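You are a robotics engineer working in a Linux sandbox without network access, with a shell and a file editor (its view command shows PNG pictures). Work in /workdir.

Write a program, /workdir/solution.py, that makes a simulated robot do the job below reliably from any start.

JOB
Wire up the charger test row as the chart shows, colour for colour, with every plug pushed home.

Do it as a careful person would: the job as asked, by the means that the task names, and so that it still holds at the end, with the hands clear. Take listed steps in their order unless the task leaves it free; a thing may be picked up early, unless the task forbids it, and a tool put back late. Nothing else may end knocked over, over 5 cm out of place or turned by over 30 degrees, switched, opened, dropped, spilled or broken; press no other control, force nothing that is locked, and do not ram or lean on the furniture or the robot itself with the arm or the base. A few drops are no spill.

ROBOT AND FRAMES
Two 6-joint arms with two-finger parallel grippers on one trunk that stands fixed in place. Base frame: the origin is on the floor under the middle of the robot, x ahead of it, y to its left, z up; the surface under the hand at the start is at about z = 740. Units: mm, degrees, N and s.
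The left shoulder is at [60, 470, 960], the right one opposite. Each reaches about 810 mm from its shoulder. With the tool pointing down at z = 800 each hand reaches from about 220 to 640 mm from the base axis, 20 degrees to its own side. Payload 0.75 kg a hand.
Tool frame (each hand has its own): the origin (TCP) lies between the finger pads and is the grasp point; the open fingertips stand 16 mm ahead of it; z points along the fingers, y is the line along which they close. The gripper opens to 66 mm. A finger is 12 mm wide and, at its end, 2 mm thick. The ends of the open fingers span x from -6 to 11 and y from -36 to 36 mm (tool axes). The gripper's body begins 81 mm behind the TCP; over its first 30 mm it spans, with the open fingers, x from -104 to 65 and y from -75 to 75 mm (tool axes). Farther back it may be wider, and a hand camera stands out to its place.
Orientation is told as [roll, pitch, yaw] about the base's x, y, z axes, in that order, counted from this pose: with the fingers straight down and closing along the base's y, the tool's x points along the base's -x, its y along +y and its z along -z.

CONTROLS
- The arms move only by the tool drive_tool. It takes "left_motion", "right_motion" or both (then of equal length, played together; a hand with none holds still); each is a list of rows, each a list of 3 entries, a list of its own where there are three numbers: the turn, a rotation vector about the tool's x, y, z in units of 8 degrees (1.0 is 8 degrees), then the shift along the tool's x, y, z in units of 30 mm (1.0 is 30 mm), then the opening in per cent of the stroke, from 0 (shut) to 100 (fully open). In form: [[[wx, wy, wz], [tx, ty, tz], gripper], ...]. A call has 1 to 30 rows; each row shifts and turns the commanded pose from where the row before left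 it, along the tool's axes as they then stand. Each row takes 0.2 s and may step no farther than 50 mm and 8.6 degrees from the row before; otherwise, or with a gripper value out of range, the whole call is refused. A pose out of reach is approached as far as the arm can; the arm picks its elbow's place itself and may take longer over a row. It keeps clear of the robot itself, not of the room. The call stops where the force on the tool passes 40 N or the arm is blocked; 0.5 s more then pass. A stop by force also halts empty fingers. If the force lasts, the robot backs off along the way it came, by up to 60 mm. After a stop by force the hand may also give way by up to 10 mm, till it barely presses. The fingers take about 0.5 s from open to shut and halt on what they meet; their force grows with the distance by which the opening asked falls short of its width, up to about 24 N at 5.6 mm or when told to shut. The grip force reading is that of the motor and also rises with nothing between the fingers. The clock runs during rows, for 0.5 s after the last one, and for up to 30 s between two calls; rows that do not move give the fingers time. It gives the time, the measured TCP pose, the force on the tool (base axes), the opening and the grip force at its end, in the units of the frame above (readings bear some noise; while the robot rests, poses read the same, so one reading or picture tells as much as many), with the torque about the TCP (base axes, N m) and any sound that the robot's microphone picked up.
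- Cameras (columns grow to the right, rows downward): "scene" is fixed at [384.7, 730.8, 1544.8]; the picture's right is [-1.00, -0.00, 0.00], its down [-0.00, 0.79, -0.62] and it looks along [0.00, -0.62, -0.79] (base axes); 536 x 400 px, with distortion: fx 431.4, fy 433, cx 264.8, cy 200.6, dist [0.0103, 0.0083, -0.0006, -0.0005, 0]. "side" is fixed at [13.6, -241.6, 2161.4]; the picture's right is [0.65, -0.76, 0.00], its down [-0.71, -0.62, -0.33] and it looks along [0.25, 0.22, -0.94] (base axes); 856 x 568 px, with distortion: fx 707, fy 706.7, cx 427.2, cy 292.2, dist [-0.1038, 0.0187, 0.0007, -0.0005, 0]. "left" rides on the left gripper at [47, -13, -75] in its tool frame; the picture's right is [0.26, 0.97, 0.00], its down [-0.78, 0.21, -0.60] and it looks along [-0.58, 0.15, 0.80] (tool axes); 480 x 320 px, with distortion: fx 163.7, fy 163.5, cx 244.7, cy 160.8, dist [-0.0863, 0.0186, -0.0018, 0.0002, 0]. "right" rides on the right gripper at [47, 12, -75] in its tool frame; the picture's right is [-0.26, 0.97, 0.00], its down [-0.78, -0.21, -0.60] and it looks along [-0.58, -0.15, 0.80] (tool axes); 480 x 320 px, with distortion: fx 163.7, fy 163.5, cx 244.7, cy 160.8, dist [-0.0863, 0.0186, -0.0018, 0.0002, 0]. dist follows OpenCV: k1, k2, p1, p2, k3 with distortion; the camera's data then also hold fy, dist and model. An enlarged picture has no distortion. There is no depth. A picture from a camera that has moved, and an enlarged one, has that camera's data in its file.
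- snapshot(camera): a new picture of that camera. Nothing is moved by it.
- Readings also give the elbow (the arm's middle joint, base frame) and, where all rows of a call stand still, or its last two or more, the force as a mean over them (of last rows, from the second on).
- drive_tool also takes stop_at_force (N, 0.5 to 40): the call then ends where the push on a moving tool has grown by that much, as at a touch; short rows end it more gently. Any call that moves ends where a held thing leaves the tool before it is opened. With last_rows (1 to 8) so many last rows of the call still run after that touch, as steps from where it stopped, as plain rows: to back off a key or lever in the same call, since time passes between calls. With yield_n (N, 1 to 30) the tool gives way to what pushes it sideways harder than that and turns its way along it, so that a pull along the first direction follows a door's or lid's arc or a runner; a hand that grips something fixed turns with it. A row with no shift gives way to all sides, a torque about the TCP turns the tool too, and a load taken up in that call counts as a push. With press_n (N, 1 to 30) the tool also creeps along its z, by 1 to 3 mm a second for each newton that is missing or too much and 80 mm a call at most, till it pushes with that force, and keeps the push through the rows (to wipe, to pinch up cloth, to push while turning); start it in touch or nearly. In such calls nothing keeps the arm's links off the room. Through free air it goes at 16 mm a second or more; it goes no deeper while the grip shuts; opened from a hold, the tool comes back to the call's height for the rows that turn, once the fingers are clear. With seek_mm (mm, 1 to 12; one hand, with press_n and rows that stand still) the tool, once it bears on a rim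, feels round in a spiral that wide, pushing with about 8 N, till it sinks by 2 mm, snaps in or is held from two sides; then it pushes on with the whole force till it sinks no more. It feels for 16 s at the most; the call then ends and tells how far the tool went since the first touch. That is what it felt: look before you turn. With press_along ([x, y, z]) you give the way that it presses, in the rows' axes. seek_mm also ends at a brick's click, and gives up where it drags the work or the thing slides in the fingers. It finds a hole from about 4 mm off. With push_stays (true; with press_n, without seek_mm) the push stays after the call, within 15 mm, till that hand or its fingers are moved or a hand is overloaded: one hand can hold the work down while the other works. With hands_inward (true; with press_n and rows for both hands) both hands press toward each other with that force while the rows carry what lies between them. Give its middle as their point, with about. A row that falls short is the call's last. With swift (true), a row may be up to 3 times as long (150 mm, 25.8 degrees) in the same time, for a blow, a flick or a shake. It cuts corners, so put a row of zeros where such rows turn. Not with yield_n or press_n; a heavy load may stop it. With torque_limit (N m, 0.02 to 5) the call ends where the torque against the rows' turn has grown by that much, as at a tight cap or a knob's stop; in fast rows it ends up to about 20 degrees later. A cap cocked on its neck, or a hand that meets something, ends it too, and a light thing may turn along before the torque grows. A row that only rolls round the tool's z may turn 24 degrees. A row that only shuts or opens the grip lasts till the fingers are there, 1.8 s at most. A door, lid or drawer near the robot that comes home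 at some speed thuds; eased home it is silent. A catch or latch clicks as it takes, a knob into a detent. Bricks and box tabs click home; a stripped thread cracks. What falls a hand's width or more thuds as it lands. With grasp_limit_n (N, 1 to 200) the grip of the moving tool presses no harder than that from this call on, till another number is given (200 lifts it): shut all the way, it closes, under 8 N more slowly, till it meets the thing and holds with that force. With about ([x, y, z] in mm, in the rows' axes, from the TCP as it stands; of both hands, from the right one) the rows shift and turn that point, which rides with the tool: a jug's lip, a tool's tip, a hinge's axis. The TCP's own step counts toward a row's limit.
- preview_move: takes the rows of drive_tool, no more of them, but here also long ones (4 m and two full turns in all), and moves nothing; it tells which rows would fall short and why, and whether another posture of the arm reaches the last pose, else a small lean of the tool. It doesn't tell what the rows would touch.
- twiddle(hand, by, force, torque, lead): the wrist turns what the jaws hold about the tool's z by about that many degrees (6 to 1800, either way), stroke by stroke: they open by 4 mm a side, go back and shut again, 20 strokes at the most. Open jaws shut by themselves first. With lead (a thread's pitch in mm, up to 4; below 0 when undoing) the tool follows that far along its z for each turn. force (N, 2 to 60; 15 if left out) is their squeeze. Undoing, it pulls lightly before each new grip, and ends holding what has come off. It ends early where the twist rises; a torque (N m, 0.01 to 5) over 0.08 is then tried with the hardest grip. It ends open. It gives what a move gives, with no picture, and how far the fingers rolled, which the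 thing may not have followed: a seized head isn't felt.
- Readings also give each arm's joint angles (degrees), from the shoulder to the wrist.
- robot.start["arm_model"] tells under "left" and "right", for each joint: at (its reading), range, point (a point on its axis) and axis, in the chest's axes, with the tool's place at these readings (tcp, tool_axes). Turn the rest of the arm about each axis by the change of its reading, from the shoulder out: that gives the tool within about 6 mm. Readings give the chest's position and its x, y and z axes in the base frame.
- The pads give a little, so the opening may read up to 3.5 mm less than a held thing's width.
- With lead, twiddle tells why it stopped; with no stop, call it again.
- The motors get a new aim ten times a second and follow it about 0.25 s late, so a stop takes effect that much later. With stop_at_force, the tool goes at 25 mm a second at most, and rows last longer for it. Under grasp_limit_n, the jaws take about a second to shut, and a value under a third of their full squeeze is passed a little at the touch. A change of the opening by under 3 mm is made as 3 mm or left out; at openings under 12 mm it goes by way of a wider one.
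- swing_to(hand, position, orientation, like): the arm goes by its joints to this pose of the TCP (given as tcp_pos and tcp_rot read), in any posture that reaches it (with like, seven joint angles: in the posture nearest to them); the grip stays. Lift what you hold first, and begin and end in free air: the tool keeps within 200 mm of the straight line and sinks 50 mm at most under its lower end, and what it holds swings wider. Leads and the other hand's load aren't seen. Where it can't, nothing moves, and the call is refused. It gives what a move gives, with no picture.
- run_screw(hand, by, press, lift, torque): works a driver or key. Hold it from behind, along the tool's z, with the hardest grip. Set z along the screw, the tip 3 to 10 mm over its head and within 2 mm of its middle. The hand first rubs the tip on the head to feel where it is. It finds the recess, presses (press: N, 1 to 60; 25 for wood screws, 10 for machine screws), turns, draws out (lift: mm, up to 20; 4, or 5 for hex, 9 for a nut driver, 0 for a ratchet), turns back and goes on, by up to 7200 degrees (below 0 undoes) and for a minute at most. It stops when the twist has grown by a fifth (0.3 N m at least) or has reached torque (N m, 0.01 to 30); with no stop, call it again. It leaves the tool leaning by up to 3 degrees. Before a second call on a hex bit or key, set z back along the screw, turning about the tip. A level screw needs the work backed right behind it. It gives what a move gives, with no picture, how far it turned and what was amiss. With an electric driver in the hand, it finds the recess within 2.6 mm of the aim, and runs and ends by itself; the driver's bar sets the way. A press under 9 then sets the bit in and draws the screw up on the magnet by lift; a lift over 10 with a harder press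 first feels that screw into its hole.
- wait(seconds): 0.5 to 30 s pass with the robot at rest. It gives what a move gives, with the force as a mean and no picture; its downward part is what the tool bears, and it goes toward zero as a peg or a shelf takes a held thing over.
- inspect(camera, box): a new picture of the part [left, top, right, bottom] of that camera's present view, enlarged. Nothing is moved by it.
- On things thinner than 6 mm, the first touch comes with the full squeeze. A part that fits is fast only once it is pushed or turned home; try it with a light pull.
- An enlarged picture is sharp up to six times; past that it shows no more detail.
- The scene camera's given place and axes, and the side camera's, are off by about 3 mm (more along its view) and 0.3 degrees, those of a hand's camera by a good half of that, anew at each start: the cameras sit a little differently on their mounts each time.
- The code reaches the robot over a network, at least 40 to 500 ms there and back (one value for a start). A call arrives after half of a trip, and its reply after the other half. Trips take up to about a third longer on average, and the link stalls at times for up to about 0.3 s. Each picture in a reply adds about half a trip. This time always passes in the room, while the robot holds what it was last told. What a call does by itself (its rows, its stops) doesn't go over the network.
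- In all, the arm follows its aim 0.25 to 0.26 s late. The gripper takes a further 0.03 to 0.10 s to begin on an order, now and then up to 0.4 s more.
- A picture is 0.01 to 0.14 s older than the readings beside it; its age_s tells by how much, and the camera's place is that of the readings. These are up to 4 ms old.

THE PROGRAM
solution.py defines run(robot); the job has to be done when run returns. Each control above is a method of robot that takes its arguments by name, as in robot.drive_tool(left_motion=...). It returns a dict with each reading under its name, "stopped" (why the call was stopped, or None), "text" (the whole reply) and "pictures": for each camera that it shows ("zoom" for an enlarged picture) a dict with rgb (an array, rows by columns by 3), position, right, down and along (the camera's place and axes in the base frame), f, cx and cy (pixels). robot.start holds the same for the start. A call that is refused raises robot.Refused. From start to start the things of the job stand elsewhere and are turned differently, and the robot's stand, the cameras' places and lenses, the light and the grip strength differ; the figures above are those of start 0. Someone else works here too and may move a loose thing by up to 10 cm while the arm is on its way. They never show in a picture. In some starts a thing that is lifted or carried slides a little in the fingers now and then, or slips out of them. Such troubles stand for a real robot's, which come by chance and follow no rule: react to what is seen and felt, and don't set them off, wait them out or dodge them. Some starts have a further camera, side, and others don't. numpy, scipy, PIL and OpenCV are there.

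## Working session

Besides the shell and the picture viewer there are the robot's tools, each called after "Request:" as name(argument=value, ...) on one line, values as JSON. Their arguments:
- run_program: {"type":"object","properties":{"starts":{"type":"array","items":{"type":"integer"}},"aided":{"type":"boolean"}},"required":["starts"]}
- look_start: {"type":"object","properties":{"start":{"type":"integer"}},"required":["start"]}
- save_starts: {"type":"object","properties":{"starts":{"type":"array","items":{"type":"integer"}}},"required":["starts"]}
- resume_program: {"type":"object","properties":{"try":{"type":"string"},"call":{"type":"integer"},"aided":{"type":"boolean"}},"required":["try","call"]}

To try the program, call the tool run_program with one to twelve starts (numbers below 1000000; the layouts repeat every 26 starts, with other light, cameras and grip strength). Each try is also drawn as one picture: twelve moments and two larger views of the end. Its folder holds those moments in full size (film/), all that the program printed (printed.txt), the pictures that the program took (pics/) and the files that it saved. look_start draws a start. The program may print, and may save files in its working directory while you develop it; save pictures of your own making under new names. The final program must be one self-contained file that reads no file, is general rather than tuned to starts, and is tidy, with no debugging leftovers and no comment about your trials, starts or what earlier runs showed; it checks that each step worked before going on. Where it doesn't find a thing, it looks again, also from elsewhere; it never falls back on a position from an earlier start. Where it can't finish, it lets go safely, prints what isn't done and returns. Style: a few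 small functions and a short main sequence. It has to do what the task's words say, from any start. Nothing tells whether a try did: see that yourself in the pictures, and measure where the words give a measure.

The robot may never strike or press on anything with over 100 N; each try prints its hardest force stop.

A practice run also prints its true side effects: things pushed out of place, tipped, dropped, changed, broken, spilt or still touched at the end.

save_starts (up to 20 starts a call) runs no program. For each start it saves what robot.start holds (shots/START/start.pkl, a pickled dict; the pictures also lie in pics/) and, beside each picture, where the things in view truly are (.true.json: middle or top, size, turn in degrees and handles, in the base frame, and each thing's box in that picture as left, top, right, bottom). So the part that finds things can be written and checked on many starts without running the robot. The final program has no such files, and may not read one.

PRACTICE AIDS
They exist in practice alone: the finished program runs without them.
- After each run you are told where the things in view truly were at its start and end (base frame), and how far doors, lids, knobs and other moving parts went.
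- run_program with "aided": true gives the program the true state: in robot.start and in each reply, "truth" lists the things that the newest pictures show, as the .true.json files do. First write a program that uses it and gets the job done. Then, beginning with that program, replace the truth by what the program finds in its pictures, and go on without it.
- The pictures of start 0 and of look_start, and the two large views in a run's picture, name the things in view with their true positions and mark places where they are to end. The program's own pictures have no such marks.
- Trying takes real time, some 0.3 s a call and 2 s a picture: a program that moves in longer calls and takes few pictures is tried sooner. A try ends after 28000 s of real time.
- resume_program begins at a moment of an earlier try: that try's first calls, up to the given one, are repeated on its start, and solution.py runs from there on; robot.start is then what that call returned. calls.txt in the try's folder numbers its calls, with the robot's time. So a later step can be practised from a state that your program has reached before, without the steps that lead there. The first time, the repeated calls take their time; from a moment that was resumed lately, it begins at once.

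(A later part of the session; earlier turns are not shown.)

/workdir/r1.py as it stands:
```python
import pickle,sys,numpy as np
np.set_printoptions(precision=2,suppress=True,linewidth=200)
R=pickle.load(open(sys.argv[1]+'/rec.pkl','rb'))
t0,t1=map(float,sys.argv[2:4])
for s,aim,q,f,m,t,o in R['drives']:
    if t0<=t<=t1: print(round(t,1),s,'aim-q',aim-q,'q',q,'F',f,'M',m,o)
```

```bash
cd /workdir && for a in 10:1119 12:596 12:685 12:931 16:1455 18:992 18:1263 19:843 19:1115 4:593 4:1042; do s=${a%:*}; n=${a#*:}; echo "== $a"; head -$n runs/031_start$s/o.txt | grep -E "JOB|plan|lay down|lowered|hoisted|HOME|tug|held back|held" | tail -6 | cut -c1-150; sed -n "$n,\$p" runs/031_start$s/o.txt | grep -m1 JOB | cut -c1-140; done
```

```text
== 10:1119
  held green [-1.7 -0.  16.4] [ 179.8  -18.1 -179.7] 21 0.91 merit 13.4 open 11.0 moved [  0.79   0.66   1.32 -11.12  -1.92  -0.45]
  hoisted [-165.3  -83.3  665.8] [  0.4 -75.1  36. ] [ -5.3 -17.4 -16.4]
  hoisted [-171.8  145.3  109.7] [ -0.4 -41.8 100. ] [-13.5 -23.9   6. ]
  lay down [-120.    -0.     7.5] [-0.  0. 30.] twist 0.04691613208763101
  lowered [-1.1   1.   -0.67] [ 0.92 -0.09  3.33]
  SETBACK outer the hand is held back
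JOB green (0.0, 139.5, 33.9) [-123.8   -2.2    6. ] [ 0.  0. 30.] None try 1 t 2194.6 call 1217
== 12:596
  held black [-2.5  0.7 14.7] [-178.8   -6.1 -179.1] 16 0.64 merit 8.3 open 10.8 moved [ 1.89  0.42 -1.08  6.13  0.94 -0.5 ]
  hoisted [-81.9  53.9 422.7] [ -3.  -74.3  31.4] [ -7.4 -14.4  -2.7]
  hoisted [-246.   142.5  102.6] [ -1.1 -30.6 100. ] [-4.7 -9.5  2.7]
  lay down [-160.     0.     7.5] [0. 0. 0.] twist -1.33319541961815
  lowered [-0.3  -0.51 -0.6 ] [1.3  2.34 4.26]
  SETBACK outer the hand is held back
JOB black (0.0, -99.5, 33.9) [ -39.8 -164.2    6. ] [0. 0. 0.] None try 0 t 1033.7 call 655
== 12:685
  held black [-0.2  0.3 19.6] [ 177.7  -31.5 -179.7] 19 0.86 merit 11.3 open 10.8 moved [ 0.11  0.02 -0.31  0.29 -0.18 -0.01]
HOME black (0.0, -99.5, 33.9)
JOB black (0.0, 99.5, 33.9) [-165.2    3.8    6. ] [ 0.  0. 30.] None try 1 t 1099.8 call 710
  plan insert left 0.91 (30, 0) lies 1.5 clutter 0 0
  lowered [1.   0.11 2.26] [-0.09  0.16  1.96]
  SETBACK outer the hand is held back
JOB black (0.0, 99.5, 33.9) [-181.2    8.8    6. ] [ 0.  0. 40.] None try 2 t 1135.1 call 731
== 12:931
  plan stage left 0.26 (5, 0) lies -0.4 clutter 12 2
  lowered [ 0.38 -0.53  0.29] [-0.41  0.17  2.03]
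  held white [-4.9 -0.5 10. ] [-178.1   -6.9  179.6] 11 0.52 merit 0.4 open 17.0 moved [ 2.22  1.19  5.53  2.04  1.73 -0.13]
  lay down [-160.     0.    10.6] [0. 0. 0.] twist -1.8823538601988616
  lowered [0.82 0.04 0.31] [-0.77 -0.28  3.02]
  SETBACK outer the hand is held back
JOB white (0.0, -27.0, 68.0) [-167.2    8.2    6. ] [ 0.  0. 30.] None try 1 t 1580.4 call 1010
== 16:1455
  held blue [ 1.2 -0.2 20.3] [ 175.5  -34.3 -179.8] 26 0.96 merit 15.9 open 17.1 moved [ 2.28 -1.37 -0.91  7.73 -0.94 -0.36]
  hoisted [-121.7 -320.   663.6] [  5.5 -42.2  68.2] [-3.7  4.7 -7.8]
  hoisted [-181.9  333.3   97.5] [  4.4 -40.5  90.1] [ -9.1 -17.5   8. ]
  lay down [-160.   240.     7.5] [-0.  0. 30.] twist 4.365636617569351
  lowered [-1.78 -0.93 -1.52] [2.67 0.84 4.39]
  SETBACK outer the hand is held back
JOB blue (0.0, 292.0, 68.0) [-160.8  242.8    6. ] [ 0.  0. 40.] None try 1 t 2390.1 call 1553
== 18:992
HOME red (0.0, 346.0, 29.9)
JOB white (0.0, -27.0, 68.0) [-185.2    6.8    6. ] [  0.   0. -80.] ('HOIST', 'right', '[-75.   66.3   6. ] [ 0.  0. 90.]') try 0 t 1628.5 call 1026
  plan stage right 0.38 (5, 0) lies -3.9 clutter 0 2
  lowered [-1.41 -1.22 -2.04] [0.43 1.87 4.21]
  held white [-0.3  0.2 12.7] [ 178.9    4.6 -179.4] 23 0.72 merit 7.4 open 16.8 moved [-0.28 -0.51 -2.84  3.2  -9.62 -0.98]
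  SETBACK the hand is held back
JOB white (0.0, -27.0, 68.0) [-96.8  -2.2   6. ] [0. 0. 0.] ('HOIST', 'right', '[-75.   66.3   6. ] [ 0.  0. 90.]') try 1 t 1714.6 call 1071
== 18:1263
  held green [-2.8 -0.1 19.7] [-179.1  -19.7  179.9] 18 0.82 merit 11.1 open 10.9 moved [  1.13   1.8   -0.03 -10.3   -0.51   0.42]
  hoisted [-212.1   45.5  660.9] [ -2.1 -74.8  47. ] [ -3.6 -17.  -13.6]
  hoisted [-128.6  193.1  107.2] [ -1.1 -26.2  90.3] [-12.7 -20.7   2.7]
  lay down [-180.   140.     7.5] [ 0. -0. 90.] twist -0.829790970212855
  lowered [ 1.55 -0.97 -3.33] [-0.49  1.62  4.83]
  SETBACK outer the hand is held back
JOB green (0.0, -292.0, 29.9) [-116.2 -482.8    6. ] [  0.   0. -80.] None try 0 t 2183.6 call 1361
== 19:843
  lay down [-180.    60.     8.1] [-0.  0. 60.] twist -0.01309839586063788
  lowered [ 1.8  -0.97  4.08] [ 0.41 -1.17  1.86]
JOB white (0.0, -27.0, 68.0) [-176.2  185.2    6. ] [ 0.  0. 30.] ('HOIST', 'right', '[-75.   66.3   6. ] [ 0.  0. 90.]') try 1 t 1441.1 call 908
  plan insert right 0.93 (39, 0) lies 1.4 clutter 0 5
  lowered [ 1.21 -1.9   0.9 ] [-0.96 -1.05  1.47]
  SETBACK outer the hand is held back
JOB white (0.0, -179.5, 33.9) [-159.8   50.8    6. ] [ 0.  0. 30.] None try 1 t 1513.9 call 951
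== 19:1115
  held green [-2.2  0.4 16.1] [178.9 -18.6 179.2] 18 0.9 merit 10.9 open 11.0 moved [ 2.21  1.52  0.89  0.34 -1.61  0.73]
  hoisted [-188.   -48.6  659.7] [ -1.1 -75.3  12. ] [ -2.2 -11.4 -10.8]
  hoisted [-115.3  188.1  101.2] [  1.2 -25.9  89.8] [-13.7 -16.7   4.2]
  lay down [-180.   140.     7.5] [ 0.  0. 90.] twist 1.363022637021487
  lowered [ 1.06  0.3  -0.66] [-0.97  1.17  4.66]
  SETBACK outer the hand is held back
JOB green (0.0, -292.0, 29.9) [-111.8 -458.2    6. ] [  0.   0. -50.] None try 0 t 2001.0 call 1259
== 4:593
HOME black (0.0, -99.5, 33.9)
JOB white (0.0, -27.0, 68.0) [-155.2  177.8    6. ] [   0.    0. -110.] ('HOIST', 'right', '[-75.   26.3   6. ] [ 0.  0. 90.]') try 0 t 1091.9 call 61
  plan stage right 2.02 (35, 0) lies 1.2 clutter 0 0
  lowered [-1.78  0.36 -0.11] [1.57 0.7  4.37]
  held white [-1.9  0.9 15.3] [-178.8   44.5    0.5] 14 0.78 merit 6.0 open 16.8 moved [-2.39  0.07  0.76 -0.5  -9.22 -0.28]
  SETBACK the hand is held back
JOB white (0.0, -27.0, 68.0) [-200.2   24.8    6. ] [  0.   0. -60.] ('HOIST', 'right', '[-75.   46.3   6. ] [ 0.  0. 90.]') try 1 t 1208.4 
== 4:1042
  held green [-2.1 -0.2 16.2] [178.8 -18.2 179.6] 21 0.91 merit 11.3 open 11.0 moved [ 2.11 -0.33 -1.05  2.98 -1.63  0.26]
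  hoisted [-173.1  -50.5  659.4] [  1.1 -74.5   2.2] [ -4.4 -15.8 -13.8]
  hoisted [-133.1  194.8  107.6] [  1.4 -26.4  90.1] [-13.6 -17.4   2.7]
  lay down [-180.   140.     7.5] [ 0. -0. 90.] twist 1.3554076250216127
  lowered [ 1.24 -0.75 -1.6 ] [0.87 2.11 6.4 ]
  SETBACK outer the hand is held back
JOB green (0.0, -292.0, 29.9) [-161.2 -425.2    6. ] [   0.    0. -120.] None try 0 t 2054.2 call 1135
```

```bash
cd /workdir && python3 r1.py runs/031_start12 1118 1136 | cut -c1-190; echo; python3 r1.py runs/031_start10 2165 2195 | cut -c1-190; sed -n 672,686p runs/031_start12/o.txt | cut -c1-170
```

```text
1119.0 left aim-q [ 0.15  0.24  0.45  0.64 -0.46  0.45] q [ 62.4  63.1  47.9 -28.3  69.   95. ] F [-4.5, 3.8, 13.7] M [0.39, 0.1, 0.11] 10.9
1121.1 left aim-q [ 0.39 -3.13 -0.1   0.53  0.62  0.09] q [ 64.   60.8  48.9 -28.   73.3  94.4] F [9.4, -16.4, -8.3] M [-0.26, -0.16, -0.18] 10.9
1122.3 left aim-q [ 0.01  0.12 -0.2   0.02  0.23 -0.18] q [ 64.   60.8  49.  -28.   73.1  94.6] F [4.0, -8.8, -3.8] M [-0.15, 0.0, -0.07] 10.9
1123.9 left aim-q [ 0.01  0.12 -0.2   0.02  0.13 -0.18] q [ 64.   60.8  49.  -28.   73.2  94.6] F [2.6, -4.8, -2.4] M [-0.28, -0.03, -0.11] 20.9
1125.9 left aim-q [ 0.24 -1.   -0.54  0.27  0.08 -0.05] q [ 64.8  56.5  47.7 -27.4  79.9  92.1] F [0.3, 0.5, -7.8] M [-0.24, -0.21, -0.18] 20.9
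1129.8 left aim-q [ 1.13 -0.27 -0.18 -1.87 -0.27  1.45] q [  4.3 -14.8 121.6   5.2  73.5   3.1] F [0.5, -1.2, -8.2] M [0.05, -0.35, 0.01] 20.9
1132.7 right aim-q [-0.04  1.26 -1.68  0.38  0.64 -0.1 ] q [48.8 12.5 92.6 -2.9 71.8 57.4] F [-9.2, -11.1, -3.7] M [0.29, -0.09, 0.01] 66.0
1135.1 right aim-q [-0.25  0.71 -0.1   0.29 -0.22 -0.41] q [ 45.1  26.3  69.5 -14.9  71.7  56.2] F [-12.1, -12.1, -3.1] M [-0.09, 0.25, -0.08] 66.0

2165.7 left aim-q [-0.46 -0.74  0.3  -0.06  0.28 -0.04] q [  7.8 -13.6 120.6  -2.3  73.5   3.7] F [9.0, -2.9, -1.6] M [0.04, -0.33, -0.06] 65.9
2168.6 right aim-q [ 0.24  0.52 -0.49  0.15 -0.34  0.06] q [ 71.  -23.3 132.3  -3.1  70.2  81.8] F [-2.2, -10.5, -3.9] M [-0.08, 0.14, 0.01] 65.9
2171.6 right aim-q [ 0.02  0.53  0.45  0.15  0.27 -0.15] q [ 24.3 -28.5 137.9   7.3  77.9  31.9] F [-1.3, 2.0, 3.2] M [0.01, -0.29, -0.07] 65.9
2174.6 right aim-q [ 0.35  0.73 -0.43 -0.39 -0.99  0.29] q [  5.3 -15.6 121.9   2.6  74.3   8.4] F [-11.2, -0.3, -3.2] M [0.06, 0.32, -0.06] 65.9
2177.2 left aim-q [ 0.11  0.32 -0.13 -0.08 -0.09 -0.04] q [25.  19.9 81.  -3.9 74.6 16. ] F [-14.9, 7.4, -4.6] M [-0.25, -0.26, 0.0] 65.9
2180.4 left aim-q [ 0.02  0.41 -0.63  0.42  0.41 -0.15] q [42.8 38.  51.2 -5.7 86.9 33.5] F [-17.5, 17.0, -5.7] M [-0.3, -0.16, -0.07] 65.9
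2184.5 left aim-q [ 0.03 -0.44  0.2  -0.06  0.09 -0.14] q [  7.3 -13.9 120.7  -2.3  73.7   3.8] F [12.0, -2.3, 0.4] M [0.02, -0.34, 0.01] 65.9
2187.6 right aim-q [-0.    0.21 -0.31  0.22  0.41  0.14] q [40.5 26.4 70.7 -1.7 79.1 49.8] F [-16.5, -13.6, -5.3] M [0.26, -0.18, 0.01] 65.9
2190.8 right aim-q [-0.13 -2.12  0.69  0.99  0.42 -0.28] q [46.3 24.9 82.6 20.9 89.2 52.5] F [13.2, 12.8, -1.4] M [0.13, -0.35, -0.04] 65.9
2194.6 right aim-q [ 0.17  0.05 -0.13 -1.22  0.87  0.56] q [ 15.7 -30.4 140.1   7.3  78.7  23.2] F [11.7, 5.0, 0.7] M [0.14, -0.28, -0.1] 65.9
    [d146]
  look [ -15.75 -108.75    6.  ] right
    [d147]
JOB black (0.0, 99.5, 33.9) [-165.2    3.8    6. ] [ 0.  0. 30.] None try 1 t 1099.8 call 710
  sight black [-164.8    6.     4.6] [ 1.5  2.7 28.6] 51 1.0 merit 29.8 under -2.0
    [d148]
  plan insert left 0.91 (30, 0) lies 1.5 clutter 0 0
  sight black [-164.6    6.3    4.8] [ 1.8  1.2 28.3] 43 0.88 merit 23.2 under -1.5
    [d149]
    l [-0.39  2.41  2.08] [ 0.65 -0.96  1.96] [-12.8  22.6  12.5]
  EASED [-15.9  25.6  16.8]
    l [0.21 1.26 2.15] [ 0.12 -0.22  1.13] [-15.9  25.6  16.8]
  lowered [1.   0.11 2.26] [-0.09  0.16  1.96]
  SETBACK outer the hand is held back
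  look [-206.25 -135.75    6.  ] right
```

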